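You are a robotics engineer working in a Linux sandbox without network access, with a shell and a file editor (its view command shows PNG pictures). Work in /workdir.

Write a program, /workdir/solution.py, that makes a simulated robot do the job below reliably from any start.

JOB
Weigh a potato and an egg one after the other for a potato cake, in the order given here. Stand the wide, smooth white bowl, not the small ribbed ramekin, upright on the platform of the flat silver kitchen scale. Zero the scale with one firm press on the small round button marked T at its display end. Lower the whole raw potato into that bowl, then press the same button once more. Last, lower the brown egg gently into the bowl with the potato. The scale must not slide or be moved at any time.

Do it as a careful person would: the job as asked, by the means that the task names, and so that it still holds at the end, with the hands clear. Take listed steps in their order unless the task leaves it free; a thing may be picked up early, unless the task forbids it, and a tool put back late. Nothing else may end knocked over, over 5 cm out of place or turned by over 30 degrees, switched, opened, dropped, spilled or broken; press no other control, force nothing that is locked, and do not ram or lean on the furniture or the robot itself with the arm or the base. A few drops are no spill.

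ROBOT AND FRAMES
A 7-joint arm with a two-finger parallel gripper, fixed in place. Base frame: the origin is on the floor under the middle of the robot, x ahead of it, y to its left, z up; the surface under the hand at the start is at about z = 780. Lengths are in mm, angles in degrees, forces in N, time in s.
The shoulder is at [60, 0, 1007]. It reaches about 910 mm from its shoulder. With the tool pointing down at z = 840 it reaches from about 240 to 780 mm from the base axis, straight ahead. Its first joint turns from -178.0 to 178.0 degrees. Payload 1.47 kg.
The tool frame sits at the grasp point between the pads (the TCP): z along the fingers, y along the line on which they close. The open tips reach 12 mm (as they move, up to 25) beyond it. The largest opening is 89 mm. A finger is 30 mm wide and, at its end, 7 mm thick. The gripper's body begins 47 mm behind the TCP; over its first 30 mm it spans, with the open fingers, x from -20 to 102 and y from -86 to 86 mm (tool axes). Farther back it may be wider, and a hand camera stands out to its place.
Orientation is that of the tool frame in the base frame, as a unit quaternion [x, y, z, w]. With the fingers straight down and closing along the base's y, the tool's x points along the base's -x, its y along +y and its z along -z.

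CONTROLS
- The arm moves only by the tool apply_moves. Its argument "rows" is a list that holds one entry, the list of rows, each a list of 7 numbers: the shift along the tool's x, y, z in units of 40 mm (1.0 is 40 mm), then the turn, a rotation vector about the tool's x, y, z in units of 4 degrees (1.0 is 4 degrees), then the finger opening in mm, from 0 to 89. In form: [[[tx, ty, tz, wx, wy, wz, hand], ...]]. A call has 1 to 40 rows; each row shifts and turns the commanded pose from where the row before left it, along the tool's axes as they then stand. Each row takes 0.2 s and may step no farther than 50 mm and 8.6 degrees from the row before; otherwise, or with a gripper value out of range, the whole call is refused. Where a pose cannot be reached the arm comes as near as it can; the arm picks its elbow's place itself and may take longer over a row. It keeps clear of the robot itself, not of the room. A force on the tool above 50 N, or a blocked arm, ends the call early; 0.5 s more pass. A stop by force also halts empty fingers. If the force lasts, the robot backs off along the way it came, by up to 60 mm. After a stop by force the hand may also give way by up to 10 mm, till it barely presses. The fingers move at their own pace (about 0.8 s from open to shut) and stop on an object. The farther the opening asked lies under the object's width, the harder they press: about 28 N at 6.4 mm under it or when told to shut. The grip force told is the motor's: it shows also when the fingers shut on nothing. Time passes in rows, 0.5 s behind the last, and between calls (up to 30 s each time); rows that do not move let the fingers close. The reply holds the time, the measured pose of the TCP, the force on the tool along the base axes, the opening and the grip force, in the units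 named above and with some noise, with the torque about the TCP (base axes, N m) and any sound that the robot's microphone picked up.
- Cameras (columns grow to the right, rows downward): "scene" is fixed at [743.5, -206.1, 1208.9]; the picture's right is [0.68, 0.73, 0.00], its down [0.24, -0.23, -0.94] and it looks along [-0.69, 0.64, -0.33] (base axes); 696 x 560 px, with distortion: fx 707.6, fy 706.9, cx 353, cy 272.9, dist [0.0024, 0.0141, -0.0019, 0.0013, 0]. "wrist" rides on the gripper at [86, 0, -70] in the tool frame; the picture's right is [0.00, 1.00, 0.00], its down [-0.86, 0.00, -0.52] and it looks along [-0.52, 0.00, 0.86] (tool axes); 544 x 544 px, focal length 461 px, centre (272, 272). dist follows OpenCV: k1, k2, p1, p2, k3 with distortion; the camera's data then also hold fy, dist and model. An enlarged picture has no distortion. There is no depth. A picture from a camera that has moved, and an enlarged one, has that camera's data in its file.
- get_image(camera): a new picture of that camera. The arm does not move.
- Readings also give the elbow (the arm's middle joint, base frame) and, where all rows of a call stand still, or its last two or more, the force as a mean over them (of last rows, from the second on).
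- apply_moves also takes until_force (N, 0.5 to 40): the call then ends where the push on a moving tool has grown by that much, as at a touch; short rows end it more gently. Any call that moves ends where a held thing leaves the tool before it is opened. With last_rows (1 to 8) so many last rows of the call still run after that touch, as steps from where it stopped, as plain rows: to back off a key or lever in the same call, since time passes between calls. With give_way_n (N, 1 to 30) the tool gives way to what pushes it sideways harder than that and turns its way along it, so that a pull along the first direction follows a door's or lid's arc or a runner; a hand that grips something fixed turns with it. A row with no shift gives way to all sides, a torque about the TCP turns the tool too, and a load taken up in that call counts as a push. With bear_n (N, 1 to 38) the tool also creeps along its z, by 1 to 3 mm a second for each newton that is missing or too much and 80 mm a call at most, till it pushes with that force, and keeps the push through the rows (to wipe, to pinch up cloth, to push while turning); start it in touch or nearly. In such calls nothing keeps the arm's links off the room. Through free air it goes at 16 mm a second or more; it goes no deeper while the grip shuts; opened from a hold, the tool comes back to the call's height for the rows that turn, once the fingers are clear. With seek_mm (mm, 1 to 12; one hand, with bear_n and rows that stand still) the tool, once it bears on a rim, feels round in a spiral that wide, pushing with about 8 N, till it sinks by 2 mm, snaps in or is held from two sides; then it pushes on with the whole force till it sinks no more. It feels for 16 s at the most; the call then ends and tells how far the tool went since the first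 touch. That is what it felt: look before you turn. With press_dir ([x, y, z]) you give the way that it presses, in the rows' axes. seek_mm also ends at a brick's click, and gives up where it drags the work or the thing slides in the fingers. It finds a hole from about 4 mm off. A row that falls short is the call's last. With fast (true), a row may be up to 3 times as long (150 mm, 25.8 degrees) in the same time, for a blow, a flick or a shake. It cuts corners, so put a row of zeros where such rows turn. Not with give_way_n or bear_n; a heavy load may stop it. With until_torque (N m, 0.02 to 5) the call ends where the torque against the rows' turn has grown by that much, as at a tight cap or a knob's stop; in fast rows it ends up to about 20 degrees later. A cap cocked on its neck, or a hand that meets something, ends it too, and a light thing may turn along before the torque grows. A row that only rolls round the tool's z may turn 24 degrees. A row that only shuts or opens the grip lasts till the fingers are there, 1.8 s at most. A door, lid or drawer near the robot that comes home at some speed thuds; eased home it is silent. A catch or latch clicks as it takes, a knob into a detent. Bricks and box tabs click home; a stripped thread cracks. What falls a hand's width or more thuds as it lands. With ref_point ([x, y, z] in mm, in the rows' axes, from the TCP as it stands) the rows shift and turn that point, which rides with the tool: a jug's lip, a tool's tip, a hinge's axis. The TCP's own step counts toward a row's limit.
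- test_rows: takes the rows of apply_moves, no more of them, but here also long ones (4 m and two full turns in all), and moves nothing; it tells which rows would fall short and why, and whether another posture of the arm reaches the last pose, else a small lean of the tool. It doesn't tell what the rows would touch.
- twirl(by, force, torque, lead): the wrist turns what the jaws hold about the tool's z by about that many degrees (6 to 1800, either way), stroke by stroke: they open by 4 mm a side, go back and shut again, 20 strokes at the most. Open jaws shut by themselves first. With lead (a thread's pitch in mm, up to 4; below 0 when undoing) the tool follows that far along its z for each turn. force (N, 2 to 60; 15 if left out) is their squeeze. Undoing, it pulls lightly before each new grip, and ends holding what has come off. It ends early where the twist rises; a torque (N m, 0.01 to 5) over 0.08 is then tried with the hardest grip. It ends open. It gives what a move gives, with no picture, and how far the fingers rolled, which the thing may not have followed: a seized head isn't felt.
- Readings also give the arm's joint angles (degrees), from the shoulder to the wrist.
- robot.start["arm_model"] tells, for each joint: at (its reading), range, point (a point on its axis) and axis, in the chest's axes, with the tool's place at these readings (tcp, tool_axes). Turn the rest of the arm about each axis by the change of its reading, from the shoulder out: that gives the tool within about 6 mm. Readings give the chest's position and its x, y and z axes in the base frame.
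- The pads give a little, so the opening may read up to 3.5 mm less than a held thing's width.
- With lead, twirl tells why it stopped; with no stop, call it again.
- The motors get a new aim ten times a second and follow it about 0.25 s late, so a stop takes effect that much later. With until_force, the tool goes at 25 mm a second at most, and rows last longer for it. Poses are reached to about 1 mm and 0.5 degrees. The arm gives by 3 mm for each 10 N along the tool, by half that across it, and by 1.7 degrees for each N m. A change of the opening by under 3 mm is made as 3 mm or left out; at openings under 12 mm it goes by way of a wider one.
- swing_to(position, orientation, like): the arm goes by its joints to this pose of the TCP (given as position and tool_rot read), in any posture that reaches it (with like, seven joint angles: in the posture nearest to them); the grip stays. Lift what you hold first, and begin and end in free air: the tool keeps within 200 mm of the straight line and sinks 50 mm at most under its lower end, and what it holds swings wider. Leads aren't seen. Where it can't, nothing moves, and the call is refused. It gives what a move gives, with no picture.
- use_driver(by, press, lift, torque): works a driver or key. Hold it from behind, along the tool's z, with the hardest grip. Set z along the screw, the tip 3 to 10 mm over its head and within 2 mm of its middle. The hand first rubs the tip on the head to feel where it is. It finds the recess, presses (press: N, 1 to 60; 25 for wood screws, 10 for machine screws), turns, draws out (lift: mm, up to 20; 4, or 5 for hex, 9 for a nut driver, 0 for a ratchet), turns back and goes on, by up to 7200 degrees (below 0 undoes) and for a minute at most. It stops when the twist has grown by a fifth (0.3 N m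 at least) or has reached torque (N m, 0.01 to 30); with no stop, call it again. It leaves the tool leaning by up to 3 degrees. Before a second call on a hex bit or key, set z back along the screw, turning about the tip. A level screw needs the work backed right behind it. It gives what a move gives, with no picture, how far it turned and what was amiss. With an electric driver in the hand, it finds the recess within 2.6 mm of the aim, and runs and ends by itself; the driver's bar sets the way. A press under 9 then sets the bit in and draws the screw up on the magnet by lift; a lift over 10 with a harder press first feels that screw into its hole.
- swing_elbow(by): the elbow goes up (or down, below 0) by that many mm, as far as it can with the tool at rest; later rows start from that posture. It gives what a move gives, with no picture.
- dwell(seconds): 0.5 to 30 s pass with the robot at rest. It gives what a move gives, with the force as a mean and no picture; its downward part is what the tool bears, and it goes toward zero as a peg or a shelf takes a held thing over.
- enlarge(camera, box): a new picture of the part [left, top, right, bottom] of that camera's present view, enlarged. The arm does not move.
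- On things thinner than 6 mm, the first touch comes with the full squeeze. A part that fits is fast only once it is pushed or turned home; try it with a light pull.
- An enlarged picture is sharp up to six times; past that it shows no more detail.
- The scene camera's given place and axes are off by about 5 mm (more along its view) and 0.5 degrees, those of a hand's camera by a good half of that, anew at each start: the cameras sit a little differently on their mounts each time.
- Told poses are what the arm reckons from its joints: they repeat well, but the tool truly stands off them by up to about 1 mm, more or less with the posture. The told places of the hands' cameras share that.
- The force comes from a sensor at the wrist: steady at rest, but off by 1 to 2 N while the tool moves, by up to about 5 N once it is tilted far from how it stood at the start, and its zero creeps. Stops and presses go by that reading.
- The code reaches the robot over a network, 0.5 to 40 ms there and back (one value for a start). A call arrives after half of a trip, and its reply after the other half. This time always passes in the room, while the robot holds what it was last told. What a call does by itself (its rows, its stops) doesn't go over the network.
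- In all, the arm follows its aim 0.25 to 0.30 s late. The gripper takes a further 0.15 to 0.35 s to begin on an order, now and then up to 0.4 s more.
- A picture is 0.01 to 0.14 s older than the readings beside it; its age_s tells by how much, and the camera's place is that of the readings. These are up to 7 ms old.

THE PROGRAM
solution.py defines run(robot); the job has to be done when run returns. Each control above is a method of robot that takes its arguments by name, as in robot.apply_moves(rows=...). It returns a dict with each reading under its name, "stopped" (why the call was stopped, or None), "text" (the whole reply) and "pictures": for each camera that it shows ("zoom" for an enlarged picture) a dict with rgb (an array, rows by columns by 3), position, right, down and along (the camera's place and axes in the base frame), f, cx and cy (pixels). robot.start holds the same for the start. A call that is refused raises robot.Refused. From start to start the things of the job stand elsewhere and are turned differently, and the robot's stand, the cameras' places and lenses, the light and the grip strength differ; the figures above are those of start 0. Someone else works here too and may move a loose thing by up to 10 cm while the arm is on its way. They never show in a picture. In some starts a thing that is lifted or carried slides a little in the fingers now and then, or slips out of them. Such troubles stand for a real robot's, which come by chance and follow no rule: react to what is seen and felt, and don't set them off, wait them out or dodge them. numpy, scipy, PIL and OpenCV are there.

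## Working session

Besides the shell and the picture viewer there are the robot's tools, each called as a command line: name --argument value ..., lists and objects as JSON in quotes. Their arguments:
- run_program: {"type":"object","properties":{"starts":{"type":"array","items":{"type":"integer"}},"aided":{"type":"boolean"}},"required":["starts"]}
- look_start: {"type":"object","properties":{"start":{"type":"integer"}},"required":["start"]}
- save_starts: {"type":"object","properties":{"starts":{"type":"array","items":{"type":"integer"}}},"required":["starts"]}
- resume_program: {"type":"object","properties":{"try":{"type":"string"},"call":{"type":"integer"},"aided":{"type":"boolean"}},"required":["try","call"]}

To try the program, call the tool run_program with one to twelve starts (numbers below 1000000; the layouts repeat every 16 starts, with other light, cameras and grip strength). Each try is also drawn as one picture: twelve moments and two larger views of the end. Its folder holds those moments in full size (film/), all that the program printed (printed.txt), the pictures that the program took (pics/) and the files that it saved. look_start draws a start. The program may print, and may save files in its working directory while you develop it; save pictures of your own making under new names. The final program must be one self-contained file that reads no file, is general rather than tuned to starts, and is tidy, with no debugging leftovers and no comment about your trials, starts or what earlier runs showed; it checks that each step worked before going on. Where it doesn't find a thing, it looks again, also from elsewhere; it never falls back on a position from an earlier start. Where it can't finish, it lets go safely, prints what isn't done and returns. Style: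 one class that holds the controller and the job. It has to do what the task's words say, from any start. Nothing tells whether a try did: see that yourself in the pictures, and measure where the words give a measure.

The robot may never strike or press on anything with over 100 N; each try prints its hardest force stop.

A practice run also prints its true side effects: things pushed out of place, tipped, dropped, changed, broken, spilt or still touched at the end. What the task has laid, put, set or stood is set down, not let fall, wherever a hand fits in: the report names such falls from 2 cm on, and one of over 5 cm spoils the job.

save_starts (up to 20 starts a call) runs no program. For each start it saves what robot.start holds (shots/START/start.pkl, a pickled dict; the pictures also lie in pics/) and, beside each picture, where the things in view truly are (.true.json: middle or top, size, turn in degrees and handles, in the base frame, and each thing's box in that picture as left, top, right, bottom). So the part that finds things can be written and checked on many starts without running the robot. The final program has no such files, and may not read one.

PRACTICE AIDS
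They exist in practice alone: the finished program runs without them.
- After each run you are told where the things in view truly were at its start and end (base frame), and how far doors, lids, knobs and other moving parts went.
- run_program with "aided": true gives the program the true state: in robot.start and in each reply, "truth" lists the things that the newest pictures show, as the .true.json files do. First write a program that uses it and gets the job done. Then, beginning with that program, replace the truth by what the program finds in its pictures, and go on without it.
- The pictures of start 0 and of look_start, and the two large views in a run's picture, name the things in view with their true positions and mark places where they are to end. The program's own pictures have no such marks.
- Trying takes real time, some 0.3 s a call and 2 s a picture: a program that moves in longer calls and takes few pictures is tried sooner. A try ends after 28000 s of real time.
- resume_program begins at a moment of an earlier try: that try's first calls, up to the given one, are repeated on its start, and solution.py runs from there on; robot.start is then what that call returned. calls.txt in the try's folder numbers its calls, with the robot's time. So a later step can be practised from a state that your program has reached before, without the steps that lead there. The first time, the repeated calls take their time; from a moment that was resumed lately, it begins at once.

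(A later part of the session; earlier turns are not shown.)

View /tmp/m0.png

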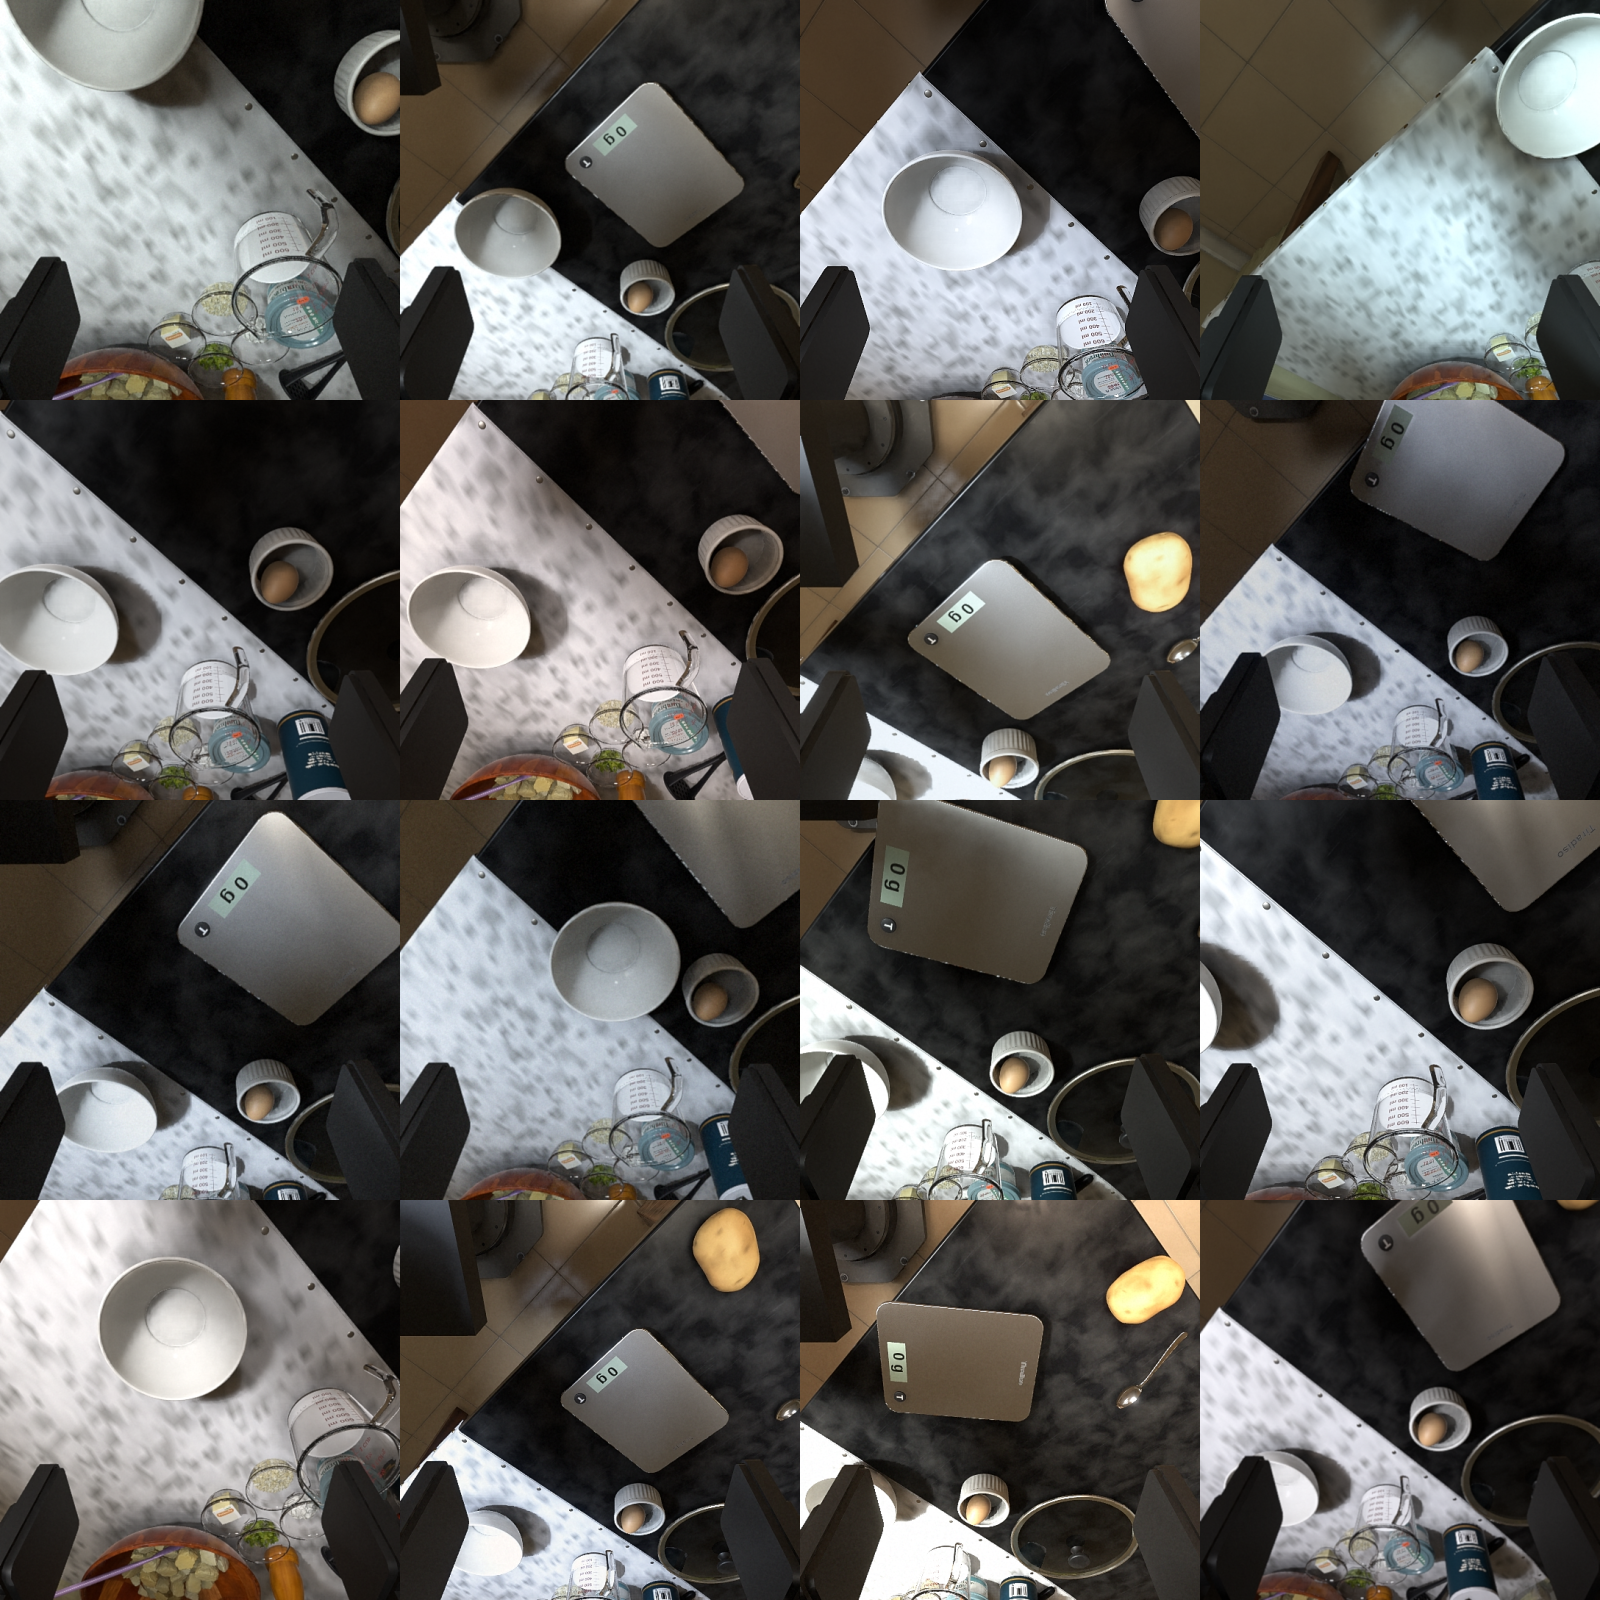

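```bash
cd /workdir; python3 - <<'E'
import pickle
for s in range(16):
    st=pickle.load(open(f'shots/{s}/start.pkl','rb'))
    print(s,st['chest position'],st['chest axes'][0],st['joint angles'],st['arm_model']['point'][0], st['opening'])
E
mkdir -p dev; cat > solution.py <<'E'
import numpy as np, time, pickle
from scipy.spatial.transform import Rotation as Rot
def down(yaw):
    return Rot.from_euler('z',yaw,degrees=True)*Rot.from_quat([0,1,0,0])
class A:
    def __init__(s,r):
        s.r=r; s.last=r.start; s.grip=89
    def pose(s): return np.array(s.last['position']),Rot.from_quat(s.last['tool_rot'])
    def move(s,p,R,step=40,turn=7,**k):
        p0,R0=s.pose(); p=np.array(p,float)
        rv=(R0.inv()*R).as_rotvec()
        n=int(max(1,np.ceil(np.linalg.norm(p-p0)/step),np.ceil(np.degrees(np.linalg.norm(rv))/turn)))
        rows=[]
        for i in range(n):
            Ri=R0*Rot.from_rotvec(rv*i/n)
            rows.append([*(Ri.inv().apply((p-p0)/n)/40),*(np.degrees(rv)/n/4),s.grip])
        t=time.time()
        s.last=s.r.apply_moves(rows=[[list(map(float,x)) for x in rows]],**k)
        print('move',p,s.last['position'],s.last['joint angles'],s.last['stopped'],list(s.last.get('pictures',{})),time.time()-t)
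    def hand(s,g):
        s.grip=g
        s.last=s.r.apply_moves(rows=[[[0,0,0,0,0,0,g]]]); print(s.last['text'])
def proj(c,p):
    d=np.array(p)-c['position']; z=d@c['along']
    return np.array([c['cx']+c['f']*(d@c['right'])/z,c['cy']+c['f']*(d@c['down'])/z]),z
def run(robot):
    a=A(robot)
    T={t['name']:t for t in robot.start['truth']['things']} if isinstance(robot.start['truth'],dict) else {t['name']:t for t in robot.start['truth']}
    c=robot.start['pictures']['scene']
    def zoom(p,half):
        u,z=proj(c,p); h=half*c['f']/z
        r=robot.enlarge(camera='scene',box=[int(u[0]-h),int(u[1]-h),int(u[0]+h),int(u[1]+h)])
        print(r['text'],{k:v for k,v in r['pictures']['zoom'].items() if k!='rgb'},r['pictures']['zoom']['rgb'].shape)
    zoom(T['serving dish']['centre'],90)
    zoom(T['egg']['centre'],70)
    zoom(T['kitchen scale tare button']['centre'],50)
    p=np.array([330,520,1000.])
    d=c['position']-p
    yaw=np.degrees(np.arctan2(d[1],d[0]))
    yaw=min(yaw,yaw-180,key=lambda y:abs(y+30))
    a.move(p,down(yaw))
    for g in (89,66,45,0):
        a.hand(g); zoom(p+[0,0,40],100)
    a.move(p,down(yaw-90)); zoom(p+[0,0,60],140)
    print(a.last.keys())
E
```

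```text
0 [0.0, 0.0, 1007.1] [1.0, 0.0004, 0.0] [39.8, -2.6, 0.1, 103.5, 0.0, 79.1, -140.1] [60.0, 0.0, 0.0] 88.8
1 [0.2, -0.0, 1006.9] [1.0, 0.0, 0.0] [80.6, 0.6, 0.4, 84.8, 0.0, 94.6, -99.0] [60.0, 0.0, 0.0] 88.7
2 [-0.1, 0.1, 1007.1] [1.0, 0.0, 0.0] [43.3, -11.9, 0.0, 111.1, 0.0, 80.8, -136.8] [60.0, 0.0, 0.0] 88.9
3 [0.2, -0.0, 1007.0] [1.0, 0.0004, 0.0] [66.4, -34.1, -26.6, 113.9, -14.6, 97.0, -137.9] [60.0, 0.0, 0.0] 88.7
4 [0.1, 0.0, 1007.2] [1.0, 0.0, 0.0] [48.2, 3.3, 0.5, 91.4, 0.1, 85.4, -131.1] [60.0, 0.0, 0.0] 88.7
5 [0.0, -0.0, 1006.9] [1.0, 0.0004, 0.0] [48.8, -5.2, 0.4, 96.8, 0.1, 88.3, -130.8] [60.0, 0.0, 0.0] 88.8
6 [0.1, -0.0, 1006.9] [1.0, 0.0004, 0.0] [92.5, -10.5, 1.3, 111.9, 0.2, 78.6, -86.4] [60.0, 0.0, 0.0] 88.8
7 [-0.1, -0.1, 1007.1] [1.0, 0.0004, 0.0] [62.6, -6.1, 1.1, 92.0, 0.1, 94.2, -116.3] [60.0, 0.0, 0.0] 88.8
8 [0.1, -0.1, 1007.0] [1.0, 0.0004, 0.0] [72.1, -16.4, 0.4, 111.8, 0.1, 84.7, -107.6] [60.0, 0.0, 0.0] 88.8
9 [0.2, -0.1, 1006.9] [1.0, 0.0004, 0.0] [47.9, -9.8, 0.8, 100.4, 0.1, 89.4, -131.3] [60.0, 0.0, 0.0] 88.8
10 [-0.1, 0.0, 1006.9] [1.0, 0.0004, 0.0] [65.6, -13.8, 0.5, 108.6, 0.1, 85.2, -114.0] [60.0, 0.0, 0.0] 88.9
11 [0.1, 0.1, 1006.9] [1.0, 0.0, 0.0] [42.8, 1.9, 1.0, 97.8, 0.0, 80.2, -136.2] [60.0, 0.0, 0.0] 88.8
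12 [-0.1, -0.0, 1007.0] [1.0, 0.0004, 0.0] [27.4, 1.0, 4.7, 94.2, -0.1, 84.7, -147.9] [60.0, 0.0, 0.0] 88.8
13 [-0.0, 0.1, 1007.0] [1.0, 0.0004, 0.0] [88.5, -12.3, 0.7, 98.1, 0.1, 94.1, -90.8] [60.0, 0.0, 0.0] 88.7
14 [0.0, -0.1, 1007.0] [1.0, 0.0004, 0.0] [89.9, 2.0, 0.4, 82.6, 0.0, 95.4, -89.7] [60.0, 0.0, 0.0] 88.7
15 [-0.0, 0.1, 1006.8] [1.0, 0.0004, 0.0] [57.0, -2.1, 0.7, 87.6, 0.0, 94.5, -122.5] [60.0, 0.0, 0.0] 88.7
```

run_program --starts '[1]' --aided true

```text
start 1: the program ran to its end; ended at 12 s after 14 calls; force stops 0; side effects: none; picture: runs/002_start1/film.png
truly, at the start (base frame, mm): serving dish middle [336.0, 334.0, 814.0], turned 163.0 degrees; kitchen scale pan top [274.0, 557.0, 798.0], turned -45.0 degrees; kitchen scale tare button middle [240.0, 445.0, 799.0], slid to -0.0 (shut 0.0, open 2.0); potato middle [-16.0, 648.0, 806.0], turned 61.0 degrees; egg middle [488.0, 533.0, 813.0], turned -53.0 degrees; kitchen scale middle [262.0, 544.0, 789.0], turned -45.0 degrees
truly, at the end (base frame, mm): serving dish middle [336.0, 334.0, 814.0], turned 163.0 degrees; kitchen scale pan top [274.0, 557.0, 798.0], turned -45.0 degrees; kitchen scale tare button middle [240.0, 445.0, 799.0], slid to -0.0 (shut 0.0, open 2.0); potato middle [-16.0, 648.0, 806.0], turned 61.0 degrees; egg middle [488.0, 533.0, 813.0], turned -53.0 degrees; kitchen scale middle [262.0, 544.0, 789.0], turned -45.0 degrees; ramekin middle [474.0, 544.0, 803.0], turned -45.0 degrees; teaspoon middle [226.0, 792.0, 787.0], turned -33.0 degrees; measuring jug middle [657.0, 468.0, 833.0], turned -20.0 degrees; glass pot lid middle [607.0, 725.0, 809.0], turned -45.0 degrees
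truly, parts that move: kitchen scale tare button slides from 0 (shut) to 2 (open) mm: -0 at the start, -0 to -0 on the way, -0 at the end
 0.0, 0.0], [0.0, 1.0, 0.0], [0.0, 0.0, 1.0]]
2.74 times; it has an f, cx and cy of its own {'position': array([ 670.6, 1162.1, 1104.8]), 'right': array([-0.8276,  0.5613,  0.    ]), 'down': array([ 0.0996,  0.1469, -0.9841]), 'along': array([-0.5524, -0.8145, -0.1774]), 'f': 2030.5, 'cx': 570.0, 'cy': 462.5, 'age_s': 0.083} (562, 696, 3)
time_s: 7.5
position: [330.2, 519.9, 998.9]
tool_rot: [0.857, 0.515, 0.0, 0.0]
contact_force: [-0.3, -0.3, -0.1]
mean force: [-0.19, -0.21, -0.18]
ft_torque: [0.04, -0.05, 0.01]
opening: 44.7
finger_force: 0.2
joint angles: [73.6, 22.7, -14.1, 82.6, 5.5, 75.4, -2.9]
elbow: [117.0, 150.0, 1258.0]
joints allow a turn about the tool's z of: [190.0, -180.0]
chest position: [0.2, -0.0, 1006.9]
chest axes: [[1.0, 0.0, 0.0], [0.0, 1.0, 0.0], [0.0, 0.0, 1.0]]
2.74 times; it has an f, cx and cy of its own {'position': array([ 670.6, 1162.1, 1104.8]), 'right': array([-0.8276,  0.5613,  0.    ]), 'down': array([ 0.0996,  0.1469, -0.9841]), 'along': array([-0.5524, -0.8145, -0.1774]), 'f': 2030.5, 'cx': 570.0, 'cy': 462.5, 'age_s': 0.106} (562, 696, 3)
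time_s: 8.9
position: [330.2, 519.9, 998.9]
tool_rot: [0.857, 0.515, 0.0, 0.0]
contact_force: [-0.3, 0.0, -0.2]
mean force: [-0.19, -0.22, -0.18]
ft_torque: [0.0, -0.04, 0.01]
opening: 0.0
finger_force: 20.7
joint angles: [73.6, 22.7, -14.1, 82.6, 5.5, 75.4, -2.9]
elbow: [117.0, 150.0, 1258.0]
joints allow a turn about the tool's z of: [190.0, -180.0]
chest position: [0.2, -0.0, 1006.9]
chest axes: [[1.0, 0.0, 0.0], [0.0, 1.0, 0.0], [0.0, 0.0, 1.0]]
2.74 times; it has an f, cx and cy of its own {'position': array([ 670.6, 1162.1, 1104.8]), 'right': array([-0.8276,  0.5613,  0.    ]), 'down': array([ 0.0996,  0.1469, -0.9841]), 'along': array([-0.5524, -0.8145, -0.1774]), 'f': 2030.5, 'cx': 570.0, 'cy': 462.5, 'age_s': 0.062} (562, 696, 3)
move [ 330.  520. 1000.] [329.7, 519.6, 1000.6] [83.0, 24.0, -26.5, 82.4, 10.9, 76.2, 83.7] None [] 5.8532445430755615
1.94 times; it has an f, cx and cy of its own {'position': array([ 670.6, 1162.1, 1104.8]), 'right': array([-0.8276,  0.5613,  0.    ]), 'down': array([ 0.0996,  0.1469, -0.9841]), 'along': array([-0.5524, -0.8145, -0.1774]), 'f': 1440.8, 'cx': 506.6, 'cy': 450.4, 'age_s': 0.069} (562, 696, 3)
dict_keys(['stopped', 'text', 'time_s', 'position', 'tool_rot', 'contact_force', 'ft_torque', 'opening', 'finger_force', 'joint angles', 'elbow', "joints allow a turn about the tool's z of", 'chest position', 'chest axes', 'truth', 'pictures'])
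```

```bash
cd /workdir; ls runs/002_start1 runs/002_start1/pics; head -c 1500 runs/002_start1/printed.txt; cat runs/002_start1/calls.txt; python3 - <<'E'
import cv2,glob,numpy as np
f=sorted(glob.glob('runs/002_start1/pics/*zoom*.png'))
print(f)
ims=[cv2.resize(cv2.imread(x),(560,452)) for x in f]
ims+= [ims[0]*0]*(9-len(ims))
cv2.imwrite('/tmp/m0.png',np.vstack([np.hstack(ims[r*3:r*3+3]) for r in range(3)]))
E
```

```text
runs/002_start1:
calls.txt
film
film.png
pics
printed.txt
solution.py

runs/002_start1/pics:
000_scene.json
000_scene.png
000_wrist.json
000_wrist.png
001_zoom.json
001_zoom.png
002_zoom.json
002_zoom.png
003_zoom.json
003_zoom.png
006_zoom.json
006_zoom.png
009_zoom.json
009_zoom.png
011_zoom.json
011_zoom.png
013_zoom.json
013_zoom.png
016_zoom.json
016_zoom.png
3.83 times; it has an f, cx and cy of its own {'position': array([ 670.6, 1162.1, 1104.8]), 'right': array([-0.8276,  0.5613,  0.    ]), 'down': array([ 0.0996,  0.1469, -0.9841]), 'along': array([-0.5524, -0.8145, -0.1774]), 'f': 2842.0, 'cx': 937.4, 'cy': -127.4, 'age_s': 0.068} (562, 696, 3)
3.59 times; it has an f, cx and cy of its own {'position': array([ 670.6, 1162.1, 1104.8]), 'right': array([-0.8276,  0.5613,  0.    ]), 'down': array([ 0.0996,  0.1469, -0.9841]), 'along': array([-0.5524, -0.8145, -0.1774]), 'f': 2659.6, 'cx': 1160.0, 'cy': -425.1, 'age_s': 0.088} (562, 696, 3)
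6.59 times; it has an f, cx and cy of its own {'position': array([ 670.6, 1162.1, 1104.8]), 'right': array([-0.8276,  0.5613,  0.    ]), 'down': array([ 0.0996,  0.1469, -0.9841]), 'along': array([-0.5524, -0.8145, -0.1774]), 'f': 4880.2, 'cx': 608.5, 'cy': -568.0, 'age_s': 0.108} (562, 696, 3)
move [ 330.  520. 1000.] [330.5, 519.1, 999.4] [73.6, 22.7, -14.2, 82.5, 5.6, 75.6, -2.9] None [] 4.353435754776001
time_s: 4.8
position: [330.2, 519.9, 998.8]
tool_rot: [0.857, 0.515, -0.001, 0.0]
contact_force: [-0.3, -0.1, -0.1]
mean force: [-0.19, -0.14, -0.16]
ft_torque: [0.01, -0.04, 0.01]
opening: 88.7
finger_force: 0.1
joint angles: [73.6, 22.7, -14.1, 82.6, 5.5, 75.4, -2.9]
elbow: [117.0, 150.0, 1258.0]
joints allow a turn about the tool's z of: [190.0, -180.0]
chest position: [0.2, -0.0, 1006.9]
chest axes: [[1.0, 0.0, 0.0], [0.0, 1.0, 0.0], [0.0, 0.0, 1.0]]
2.74 times; it has an f, cx and cy o1 0.0 s enlarge
2 0.1 s enlarge
3 0.1 s enlarge
4 4.0 s apply_moves
5 4.8 s apply_moves
6 4.8 s enlarge
7 6.1 s apply_moves
8 6.1 s enlarge
9 7.5 s apply_moves
10 7.5 s enlarge
11 8.9 s apply_moves
12 8.9 s enlarge
13 12.0 s apply_moves
14 12.0 s enlarge
['runs/002_start1/pics/001_zoom.png', 'runs/002_start1/pics/002_zoom.png', 'runs/002_start1/pics/003_zoom.png', 'runs/002_start1/pics/006_zoom.png', 'runs/002_start1/pics/009_zoom.png', 'runs/002_start1/pics/011_zoom.png', 'runs/002_start1/pics/013_zoom.png', 'runs/002_start1/pics/016_zoom.png']
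```

View /tmp/m0.png

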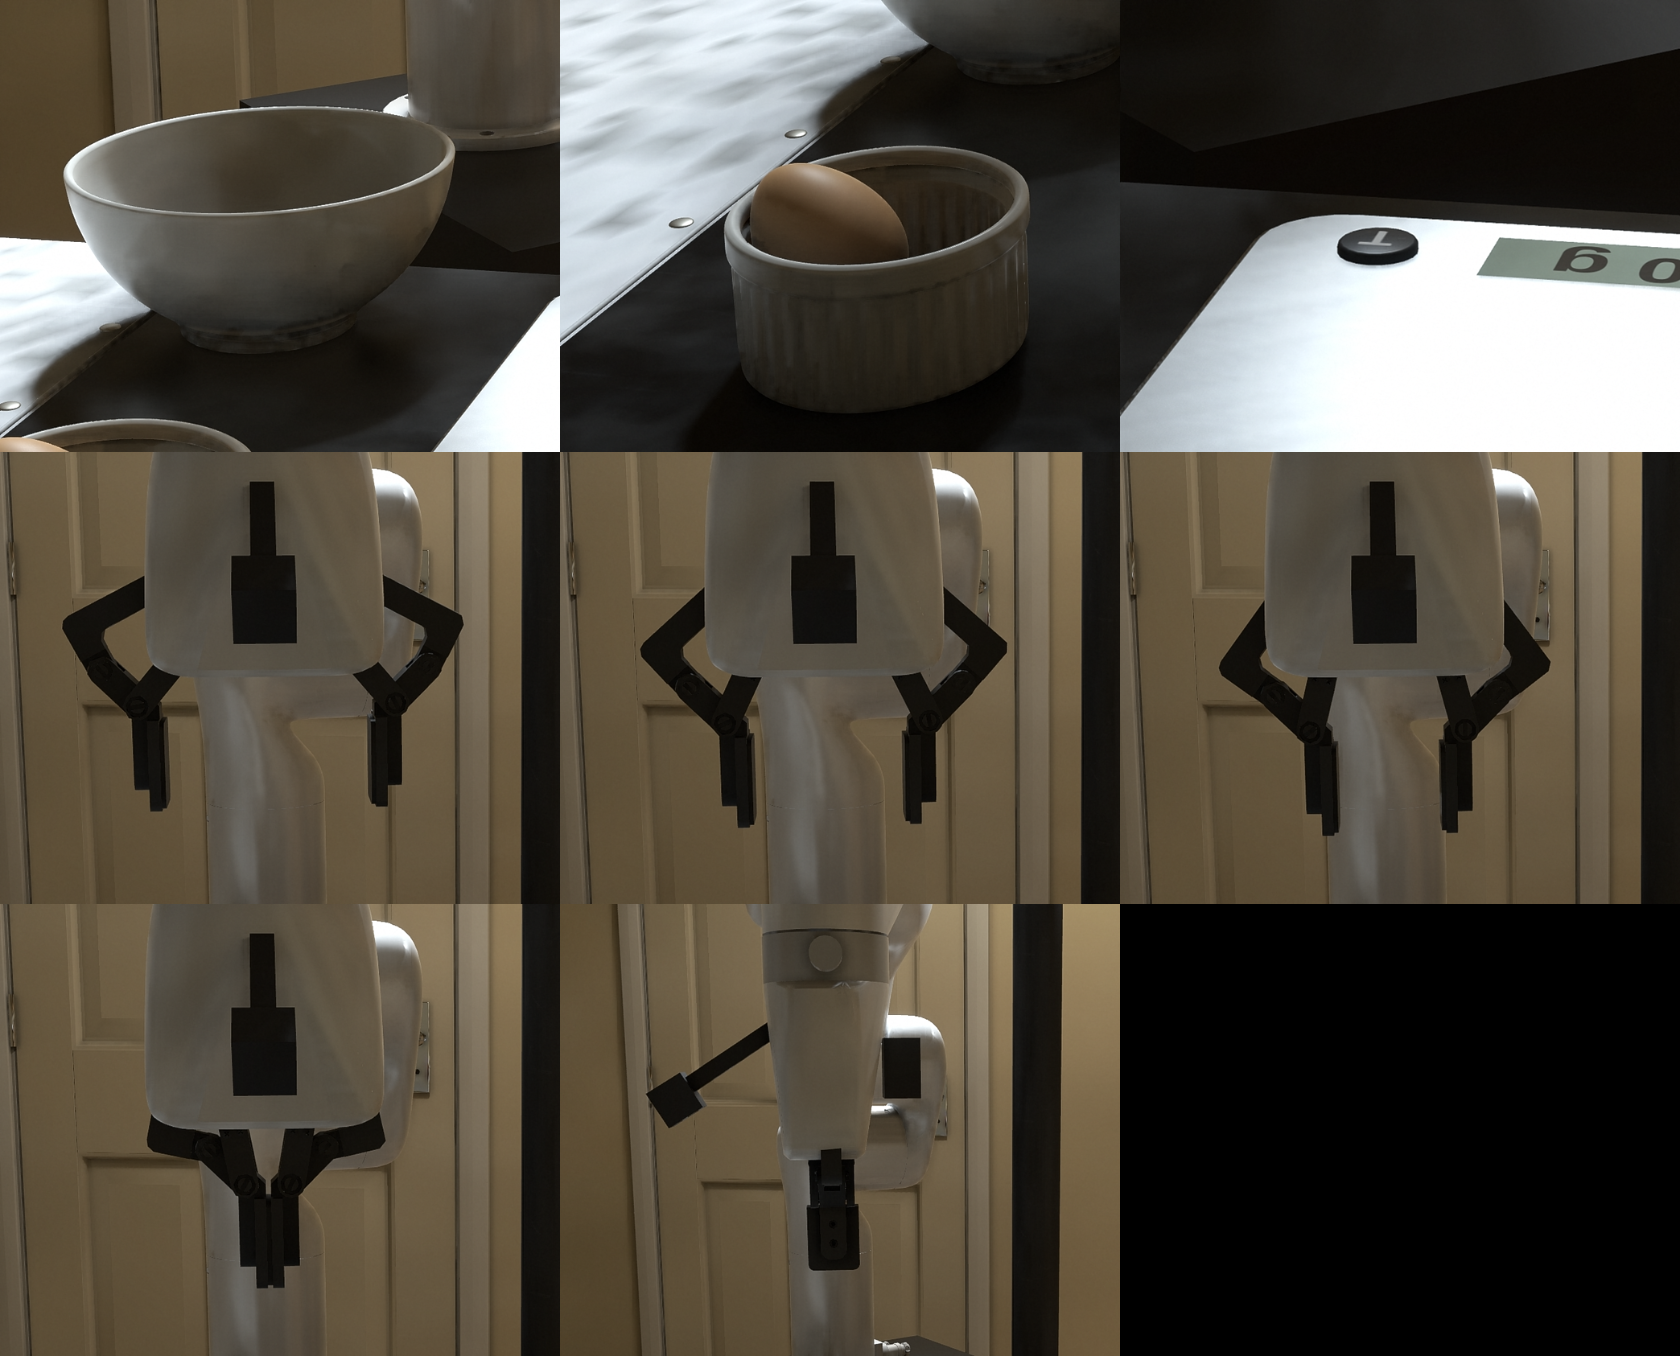

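```bash
cd /workdir; cat > dev/ctl.py <<'E'
import numpy as np, time, pickle
from scipy.spatial.transform import Rotation as Rot, Slerp
def Rz(a): return Rot.from_euler('z',a,degrees=True)
DOWN=Rot.from_quat([0,1,0,0])
def tool(yaw,pitch=0,roll=0):
    return Rz(yaw)*DOWN*Rot.from_euler('yx',[pitch,roll],degrees=True)
def az(p): return np.degrees(np.arctan2(p[1],p[0]-60))
def yaw_of(R):
    q=(R*DOWN.inv()).as_quat(); return np.degrees(2*np.arctan2(q[2],q[3]))
def proj(c,p):
    d=np.array(p)-c['position']; z=d@c['along']
    return np.array([c['cx']+c['f']*(d@c['right'])/z,c['cy']+c['f']*(d@c['down'])/z]),z
class A:
    def __init__(s,r):
        s.r=r; s.last=r.start; s.grip=89; s.T={}; s.note(r.start); s.data=[]
    def note(s,rep):
        s.last=rep if 'position' in rep else s.last
        t=rep.get('truth') or []
        if isinstance(t,dict): t=t['things']
        for x in t: s.T[x['name']]=x
        return rep
    def pose(s): return np.array(s.last['position']),Rot.from_quat(s.last['tool_rot'])
    def move(s,p,R,step=40,turn=7,**k):
        p0,R0=s.pose(); p=np.array(p,float)
        y0,y1=yaw_of(R0),yaw_of(R)
        y0=az(p0)-(az(p0)-y0)%360; y1=az(p)-(az(p)-y1)%360
        sl=Slerp([0,1],Rot.concatenate([Rz(-y0)*R0,Rz(-y1)*R]))
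        ang=np.hypot(y1-y0,np.degrees(((Rz(-y0)*R0).inv()*Rz(-y1)*R).magnitude()))
        n=int(max(1,np.ceil(np.linalg.norm(p-p0)/step),np.ceil(ang/turn)))
        Rs=[Rz(y0+(y1-y0)*i/n)*sl(i/n) for i in range(n+1)]
        rows=[[*(Rs[i].inv().apply((p-p0)/n)/40),*(np.degrees((Rs[i].inv()*Rs[i+1]).as_rotvec())/4),s.grip] for i in range(n)]
        rows=[list(map(float,x)) for x in rows]
        for i in range(0,n,40):
            s.note(s.r.apply_moves(rows=[rows[i:i+40]],**k))
            if s.last['stopped']: break
        L=s.last
        print('move',np.round(p,1),L['position'],'F',L['contact_force'],L['ft_torque'],'o',L['opening'],L['finger_force'],'j',np.round(L['joint angles']),L['stopped'],[l for l in L['text'].split('\n') if 'sound' in l or 'hear' in l])
    def hand(s,g):
        s.grip=g
        s.note(s.r.apply_moves(rows=[[[0,0,0,0,0,0,g]]])); L=s.last; print('hand',g,L['opening'],L['finger_force'],L['contact_force'],L['ft_torque'],L['position'])
    def dwell(s,t=0.6):
        L=s.note(s.r.dwell(seconds=t)); print('dwell',L['position'],L.get('mean force'),L['contact_force'],L['ft_torque'],L['opening'])
    def pic(s,cam='wrist'):
        r=s.note(s.r.get_image(camera=cam)); c=r['pictures'][cam]; return c
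    def zoom(s,cam,c,p,half):
        u,z=proj(c,p); h=half*c['f']/z
        return s.note(s.r.enlarge(camera=cam,box=[int(u[0]-h),int(u[1]-h),int(u[0]+h),int(u[1]+h)]))['pictures']['zoom']
    def view(s,target,dist,yaw,pitch):
        R=tool(yaw,pitch); al=R.apply([-0.5162,0,0.8565])
        s.move(np.array(target)-al*dist-R.apply([86,0,-70]),R); s.dwell(); return s.pic()
E
cat dev/ctl.py - > solution.py <<'E'
def run(robot):
    a=A(robot); a.pic('scene')
    e=np.array(a.T['egg']['centre']); b=np.array(a.T['serving dish']['centre'])
    print(tool(0,31).apply([-0.5162,0,0.8565]))
    for yaw,pitch in((-38,31),(-128,31),(-218,31),(-128,-15),(-218,-15),(-38,-15)):
        c=a.view(e,260,yaw,pitch); a.zoom('wrist',c,e,70)
    for yaw,pitch in((-128,31),(-128,-35)):
        c=a.view(b,300,yaw,pitch); a.zoom('wrist',c,b,90)
    c=a.view(a.T['kitchen scale']['centre'],300,-45,31)
    a.zoom('wrist',c,a.T['kitchen scale tare button']['centre'],30)
    c=a.view(a.T['potato']['centre'],300,-45,31)
    print(a.T)
E
python3 - <<'E'
import pickle
print([pickle.load(open(f'/workdir/shots/{s}/start.pkl','rb'))['pictures']['wrist']['f'] for s in range(16)])
E
```

```text
[461.0, 461.0, 461.0, 461.0, 461.0, 461.0, 461.0, 461.0, 461.0, 461.0, 461.0, 461.0, 461.0, 461.0, 461.0, 461.0]
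```

run_program --starts '[0]' --aided true

```text
start 0: the program ran to its end; ended at 45 s after 40 calls; force stops 0; side effects: none; picture: runs/003_start0/film.png
truly, at the start (base frame, mm): serving dish middle [327.0, 224.0, 814.0], turned -107.0 degrees; kitchen scale pan top [203.0, 487.0, 798.0], turned -45.0 degrees; kitchen scale tare button middle [169.0, 374.0, 799.0], slid to -0.0 (shut 0.0, open 2.0); potato middle [33.0, 634.0, 806.0], turned -158.0 degrees; egg middle [417.0, 463.0, 813.0], turned -53.0 degrees; kitchen scale middle [191.0, 474.0, 789.0], turned -45.0 degrees; measuring jug middle [586.0, 398.0, 833.0], turned -20.0 degrees; ramekin middle [403.0, 474.0, 803.0], turned -45.0 degrees; tub lid middle [707.0, 433.0, 832.0], turned -59.0 degrees; small glass bowl middle [709.0, 329.0, 801.0], turned -45.0 degrees; butter wrapper middle [771.0, 261.0, 811.0], its own corners [[748.0, 268.0, 810.0], [765.0, 238.0, 811.0], [794.0, 255.0, 811.0], [777.0, 284.0, 810.0]], 100% lying open; salt canister middle [710.0, 544.0, 848.0], turned 2.0 degrees; small glass bowl middle [770.0, 263.0, 801.0], turned -45.0 degrees; butter piece middle [772.0, 260.0, 798.0]
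truly, at the end (base frame, mm): serving dish middle [327.0, 224.0, 814.0], turned -107.0 degrees; kitchen scale pan top [203.0, 487.0, 798.0], turned -45.0 degrees; kitchen scale tare button middle [169.0, 374.0, 799.0], slid to -0.0 (shut 0.0, open 2.0); potato middle [33.0, 634.0, 806.0], turned -158.0 degrees; egg middle [417.0, 463.0, 813.0], turned -53.0 degrees; kitchen scale middle [191.0, 474.0, 789.0], turned -45.0 degrees; teaspoon middle [155.0, 721.0, 787.0], turned -33.0 degrees; ramekin middle [403.0, 474.0, 803.0], turned -45.0 degrees
truly, parts that move: kitchen scale tare button slides from 0 (shut) to 2 (open) mm: -0 at the start, -0 to -0 on the way, -0 at the end
en': [0.0, 2.0]}, 'potato': {'name': 'potato', 'centre': [33.0, 634.0, 806.0], 'size': [91.0, 66.0, 53.0], 'yaw': -158.0, 'tilt': 0, 'foot_top_z': [780.0, 833.0]}, 'egg': {'name': 'egg', 'centre': [417.0, 463.0, 813.0], 'size': [42.0, 42.0, 55.0], 'yaw': -53.0, 'tilt': 38, 'foot_top_z': [777.0, 850.0]}, 'kitchen scale': {'name': 'kitchen scale', 'centre': [191.0, 474.0, 789.0], 'size': [170.0, 220.0, 18.0], 'yaw': -45.0, 'tilt': 0, 'foot_top_z': [780.0, 798.0]}, 'measuring jug': {'name': 'measuring jug', 'centre': [586.0, 398.0, 833.0], 'size': [167.0, 117.0, 105.0], 'yaw': -20.0, 'tilt': 0, 'foot_top_z': [780.0, 885.0]}, 'ramekin': {'name': 'ramekin', 'centre': [403.0, 474.0, 803.0], 'size': [90.0, 88.0, 46.0], 'yaw': -45.0, 'tilt': 0, 'foot_top_z': [780.0, 826.0]}, 'tub lid': {'name': 'tub lid', 'centre': [707.0, 433.0, 832.0], 'size': [96.0, 110.0, 10.0], 'yaw': -59.0, 'tilt': 0, 'foot_top_z': [826.0, 837.0]}, 'small glass bowl': {'name': 'small glass bowl', 'centre': [770.0, 263.0, 801.0], 'size': [87.0, 87.0, 42.0], 'yaw': -45.0, 'tilt': 0, 'foot_top_z': [780.0, 822.0]}, 'butter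 wrapper': {'name': 'butter wrapper', 'centre': [771.0, 261.0, 811.0], 'corners': [[777.0, 284.0, 810.0], [748.0, 268.0, 810.0], [765.0, 238.0, 811.0], [794.0, 255.0, 811.0]], 'top_z': 812.0, 'own_corners': [[748.0, 268.0, 810.0], [765.0, 238.0, 811.0], [794.0, 255.0, 811.0], [777.0, 284.0, 810.0]], 'lies_open': 1.0}, 'salt canister': {'name': 'salt canister', 'centre': [710.0, 544.0, 848.0], 'size': [85.0, 85.0, 136.0], 'yaw': 2.0, 'tilt': 0, 'foot_top_z': [780.0, 916.0]}, 'butter piece': {'name': 'butter piece', 'centre': [772.0, 260.0, 798.0], 'corners': [[778.0, 281.0, 794.0], [751.0, 265.0, 793.0], [766.0, 239.0, 793.0], [793.0, 255.0, 794.0]], 'top_z': 811.0}, 'glass pot lid': {'name': 'glass pot lid', 'centre': [536.0, 655.0, 809.0], 'size': [263.0, 263.0, 58.0], 'yaw': -45.0, 'tilt': 0, 'foot_top_z': [780.0, 838.0]}, 'cream cheese dollop': {'name': 'cream cheese dollop', 'centre': [777.0, 386.0, 791.0], 'corners': [[771.0, 413.0, 794.0], [751.0, 384.0, 791.0], [773.0, 358.0, 794.0], [803.0, 382.0, 793.0]], 'top_z': 803.0}, 'teaspoon': {'name': 'teaspoon', 'centre': [155.0, 721.0, 787.0], 'size': [140.0, 29.0, 14.0], 'yaw': -33.0, 'tilt': 0, 'foot_top_z': [780.0, 794.0], 'handles': [[139.0, 732.0, 787.0]]}, 'cream cheese tub': {'name': 'cream cheese tub', 'centre': [707.0, 433.0, 806.0], 'size': [87.0, 99.0, 52.0], 'yaw': -59.0, 'tilt': 0, 'foot_top_z': [780.0, 832.0]}}
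```

```bash
cd /workdir; cat > dev/mont.py <<'E'
import cv2,glob,numpy as np,sys
def mont(ims,cols=4,w=400,out='/tmp/m0.png',labels=None):
    r=[]
    for k,i in enumerate(ims):
        if isinstance(i,str): i=cv2.imread(i)
        s=w/max(i.shape[:2]); i=cv2.resize(i,None,fx=s,fy=s,interpolation=cv2.INTER_AREA)
        c=np.zeros((w,w,3),np.uint8); c[:i.shape[0],:i.shape[1]]=i[:w,:w]
        if labels: cv2.putText(c,str(labels[k]),(3,14),0,0.45,(0,255,255),1)
        r.append(c)
    r+=[r[0]*0]*(-len(r)%cols)
    cv2.imwrite(out,np.vstack([np.hstack(r[k:k+cols]) for k in range(0,len(r),cols)]))
if __name__=='__main__':
    f=sys.argv[3:]
    mont(f,int(sys.argv[1]),int(sys.argv[2]),labels=[x.split('/')[-3][-9:]+'/'+x.split('/')[-1][:-4] for x in f])
E
grep -E '^move|^\[' runs/003_start0/printed.txt | cut -c1-200; python3 dev/mont.py 3 500 runs/003_start0/pics/*zoom.png
```

```text
[ 0.00133965  0.         -1.00002645]
move [446.4 440.  968.7] [447.4, 440.1, 969.1] F [0.1, -0.2, -0.5] [0.05, 0.04, -0.02] o 88.8 0.1 j [  36.   28.    2.   82.   29.   80. -112.] None []
move [394.  433.6 968.7] [393.2, 434.2, 968.6] F [0.4, -0.3, -0.3] [0.07, 0.02, 0.03] o 88.8 0.1 j [ 47.  -2.   6. 132.  -0.  18.   1.] None []
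move [387.6 486.  968.7] [387.0, 485.8, 968.2] F [-0.1, -0.2, -0.1] [0.03, -0.02, 0.03] o 88.8 0.1 j [ 64.  29.   5.  81. -32.  82. 114.] None []
move [470.  530.8 948. ] [458.0, 523.2, 950.2] F [-0.5, 0.0, -0.4] [0.0, -0.06, 0.0] o 88.8 0.1 j [ 48.  62.  16.  24. -12. 103.  16.] None []
move [484.8 410.  948. ] [484.9, 409.3, 948.4] F [0.3, -0.1, -0.4] [0.03, 0.05, 0.01] o 88.8 0.0 j [30. 27. 11. 84. 10. 72. 75.] None []
move [349.2 516.  948. ] [348.6, 516.2, 948.3] F [0.2, -0.1, -0.3] [0.01, 0.01, 0.01] o 88.8 0.0 j [ 40.  32.  36.  82. -33.  79. -61.] None []
move [ 304.1  194.6 1009.7] [303.6, 194.8, 1008.9] F [-0.5, 0.1, 0.0] [0.0, -0.08, -0.03] o 88.8 0.0 j [ 12. -62.  18. 163.  38.  54. -44.] None []
move [427.7 352.9 927.6] [427.4, 353.2, 927.2] F [0.0, -0.2, -0.8] [-0.03, 0.06, -0.01] o 88.8 0.0 j [ 23.  50.  42.  61. -26. 115.   8.] None []
move [217.3 447.7 984.7] [216.8, 447.6, 984.3] F [0.9, -0.4, -0.7] [0.08, 0.12, 0.02] o 88.8 0.0 j [   0.   -9.   55.  124.   44.   62. -102.] None []
move [  59.3  607.7 1001.7] [60.4, 608.4, 1000.3] F [0.5, -0.4, -0.3] [0.09, 0.05, -0.01] o 88.8 0.1 j [ 31.  21.  59. 105.   7.  43. -54.] None []
```

View /tmp/m0.png

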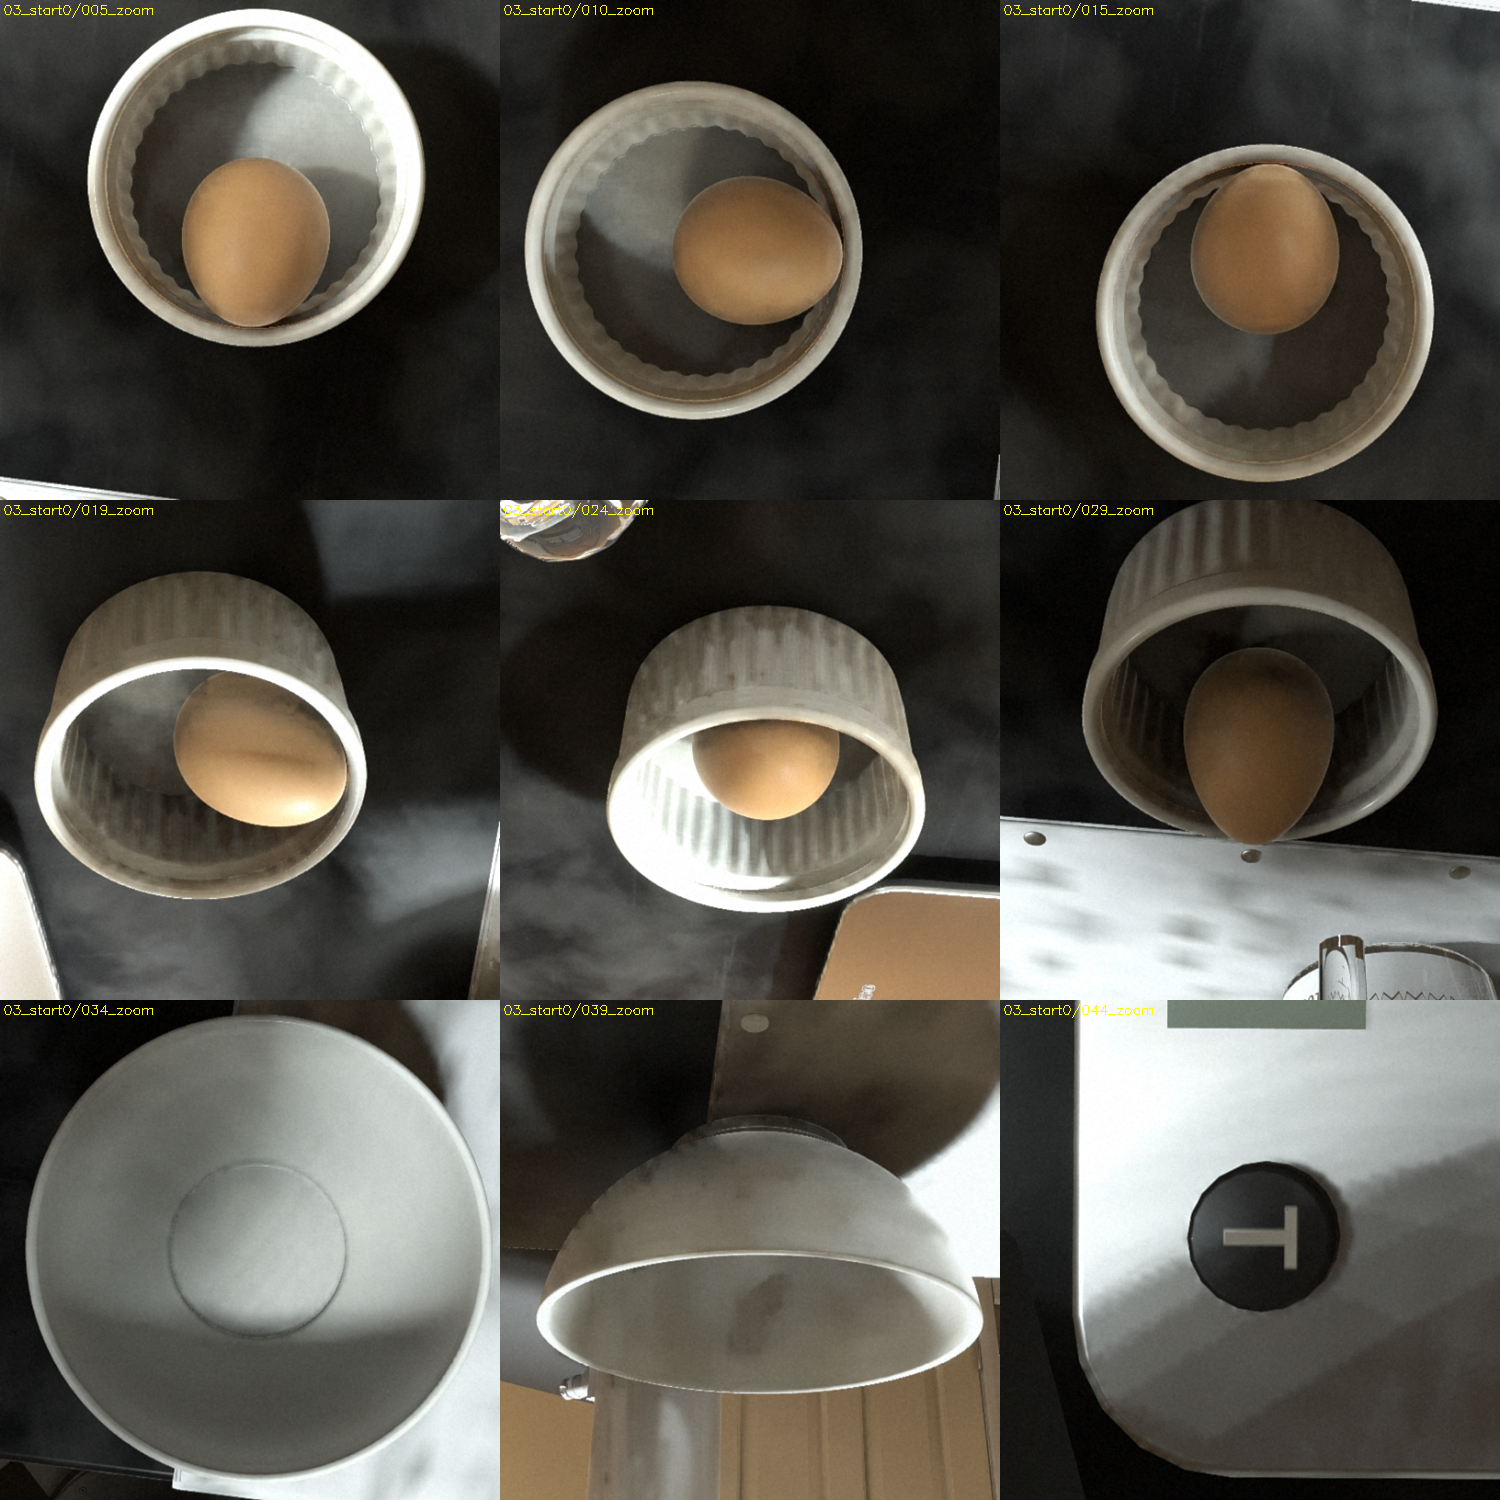

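```bash
cd /workdir; cat > dev/util.py <<'E'
import json,cv2,numpy as np,glob,pickle
def load(f):
    c=json.load(open(f[:-4]+'.json')); 
    for k in('position','right','down','along'): c[k]=np.array(c[k],float)
    c['rgb']=cv2.imread(f)[:,:,::-1].copy(); return c
def proj(c,P):
    d=np.asarray(P,float)-c['position']; z=d@c['along']
    return np.stack([c['cx']+c['f']*(d@c['right'])/z,c['cy']+c.get('fy',c['f'])*(d@c['down'])/z],-1)
def circle(x,y,z,r,n=90):
    t=np.linspace(0,2*np.pi,n); return np.stack([x+r*np.cos(t),y+r*np.sin(t),z+0*t],-1)
def draw(im,uv,col=(0,255,0),s=1):
    cv2.polylines(im,[np.round(uv*s*16).astype(np.int32)],False,col,1,cv2.LINE_AA,4)
E
cat > /tmp/a.py <<'E'
import sys; sys.path.insert(0,'dev')
from util import *; from mont import mont
out=[]
for f,(x,y),sh in(('runs/003_start0/pics/039_zoom.png',(327,224),0),('runs/002_start1/pics/001_zoom.png',(336,334),1)):
    c=load(f); im=np.clip(c['rgb'][:,:,::-1]*1.5,0,255).astype(np.uint8).copy()
    d=np.array([-23,-2.]) if sh else np.array([9,2.])
    for h,r in((67,74.5),(58,73),(48,70),(38,65.5),(28,59.5),(18,50),(10,40),(7,36),(0,35)):
        draw(im,proj(c,circle(x,y,780+h,r))+d)
    out.append(im)
c=load(sorted(glob.glob('runs/003_start0/pics/*wrist.png'))[-2])
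g=np.mgrid[-130:130:0.4,-130:130:0.4]; a=np.radians(-45)
P=np.stack([191+g[1]*np.cos(a)+g[0]*np.sin(a),474+g[1]*np.sin(a)-g[0]*np.cos(a),798+0*g[0]],-1)
uv=proj(c,P).astype(np.float32); out.append(cv2.remap(c['rgb'][:,:,::-1],uv[...,0],uv[...,1],1))
mont(out,3,650)
E
python3 /tmp/a.py
```

```text
(no output)
```

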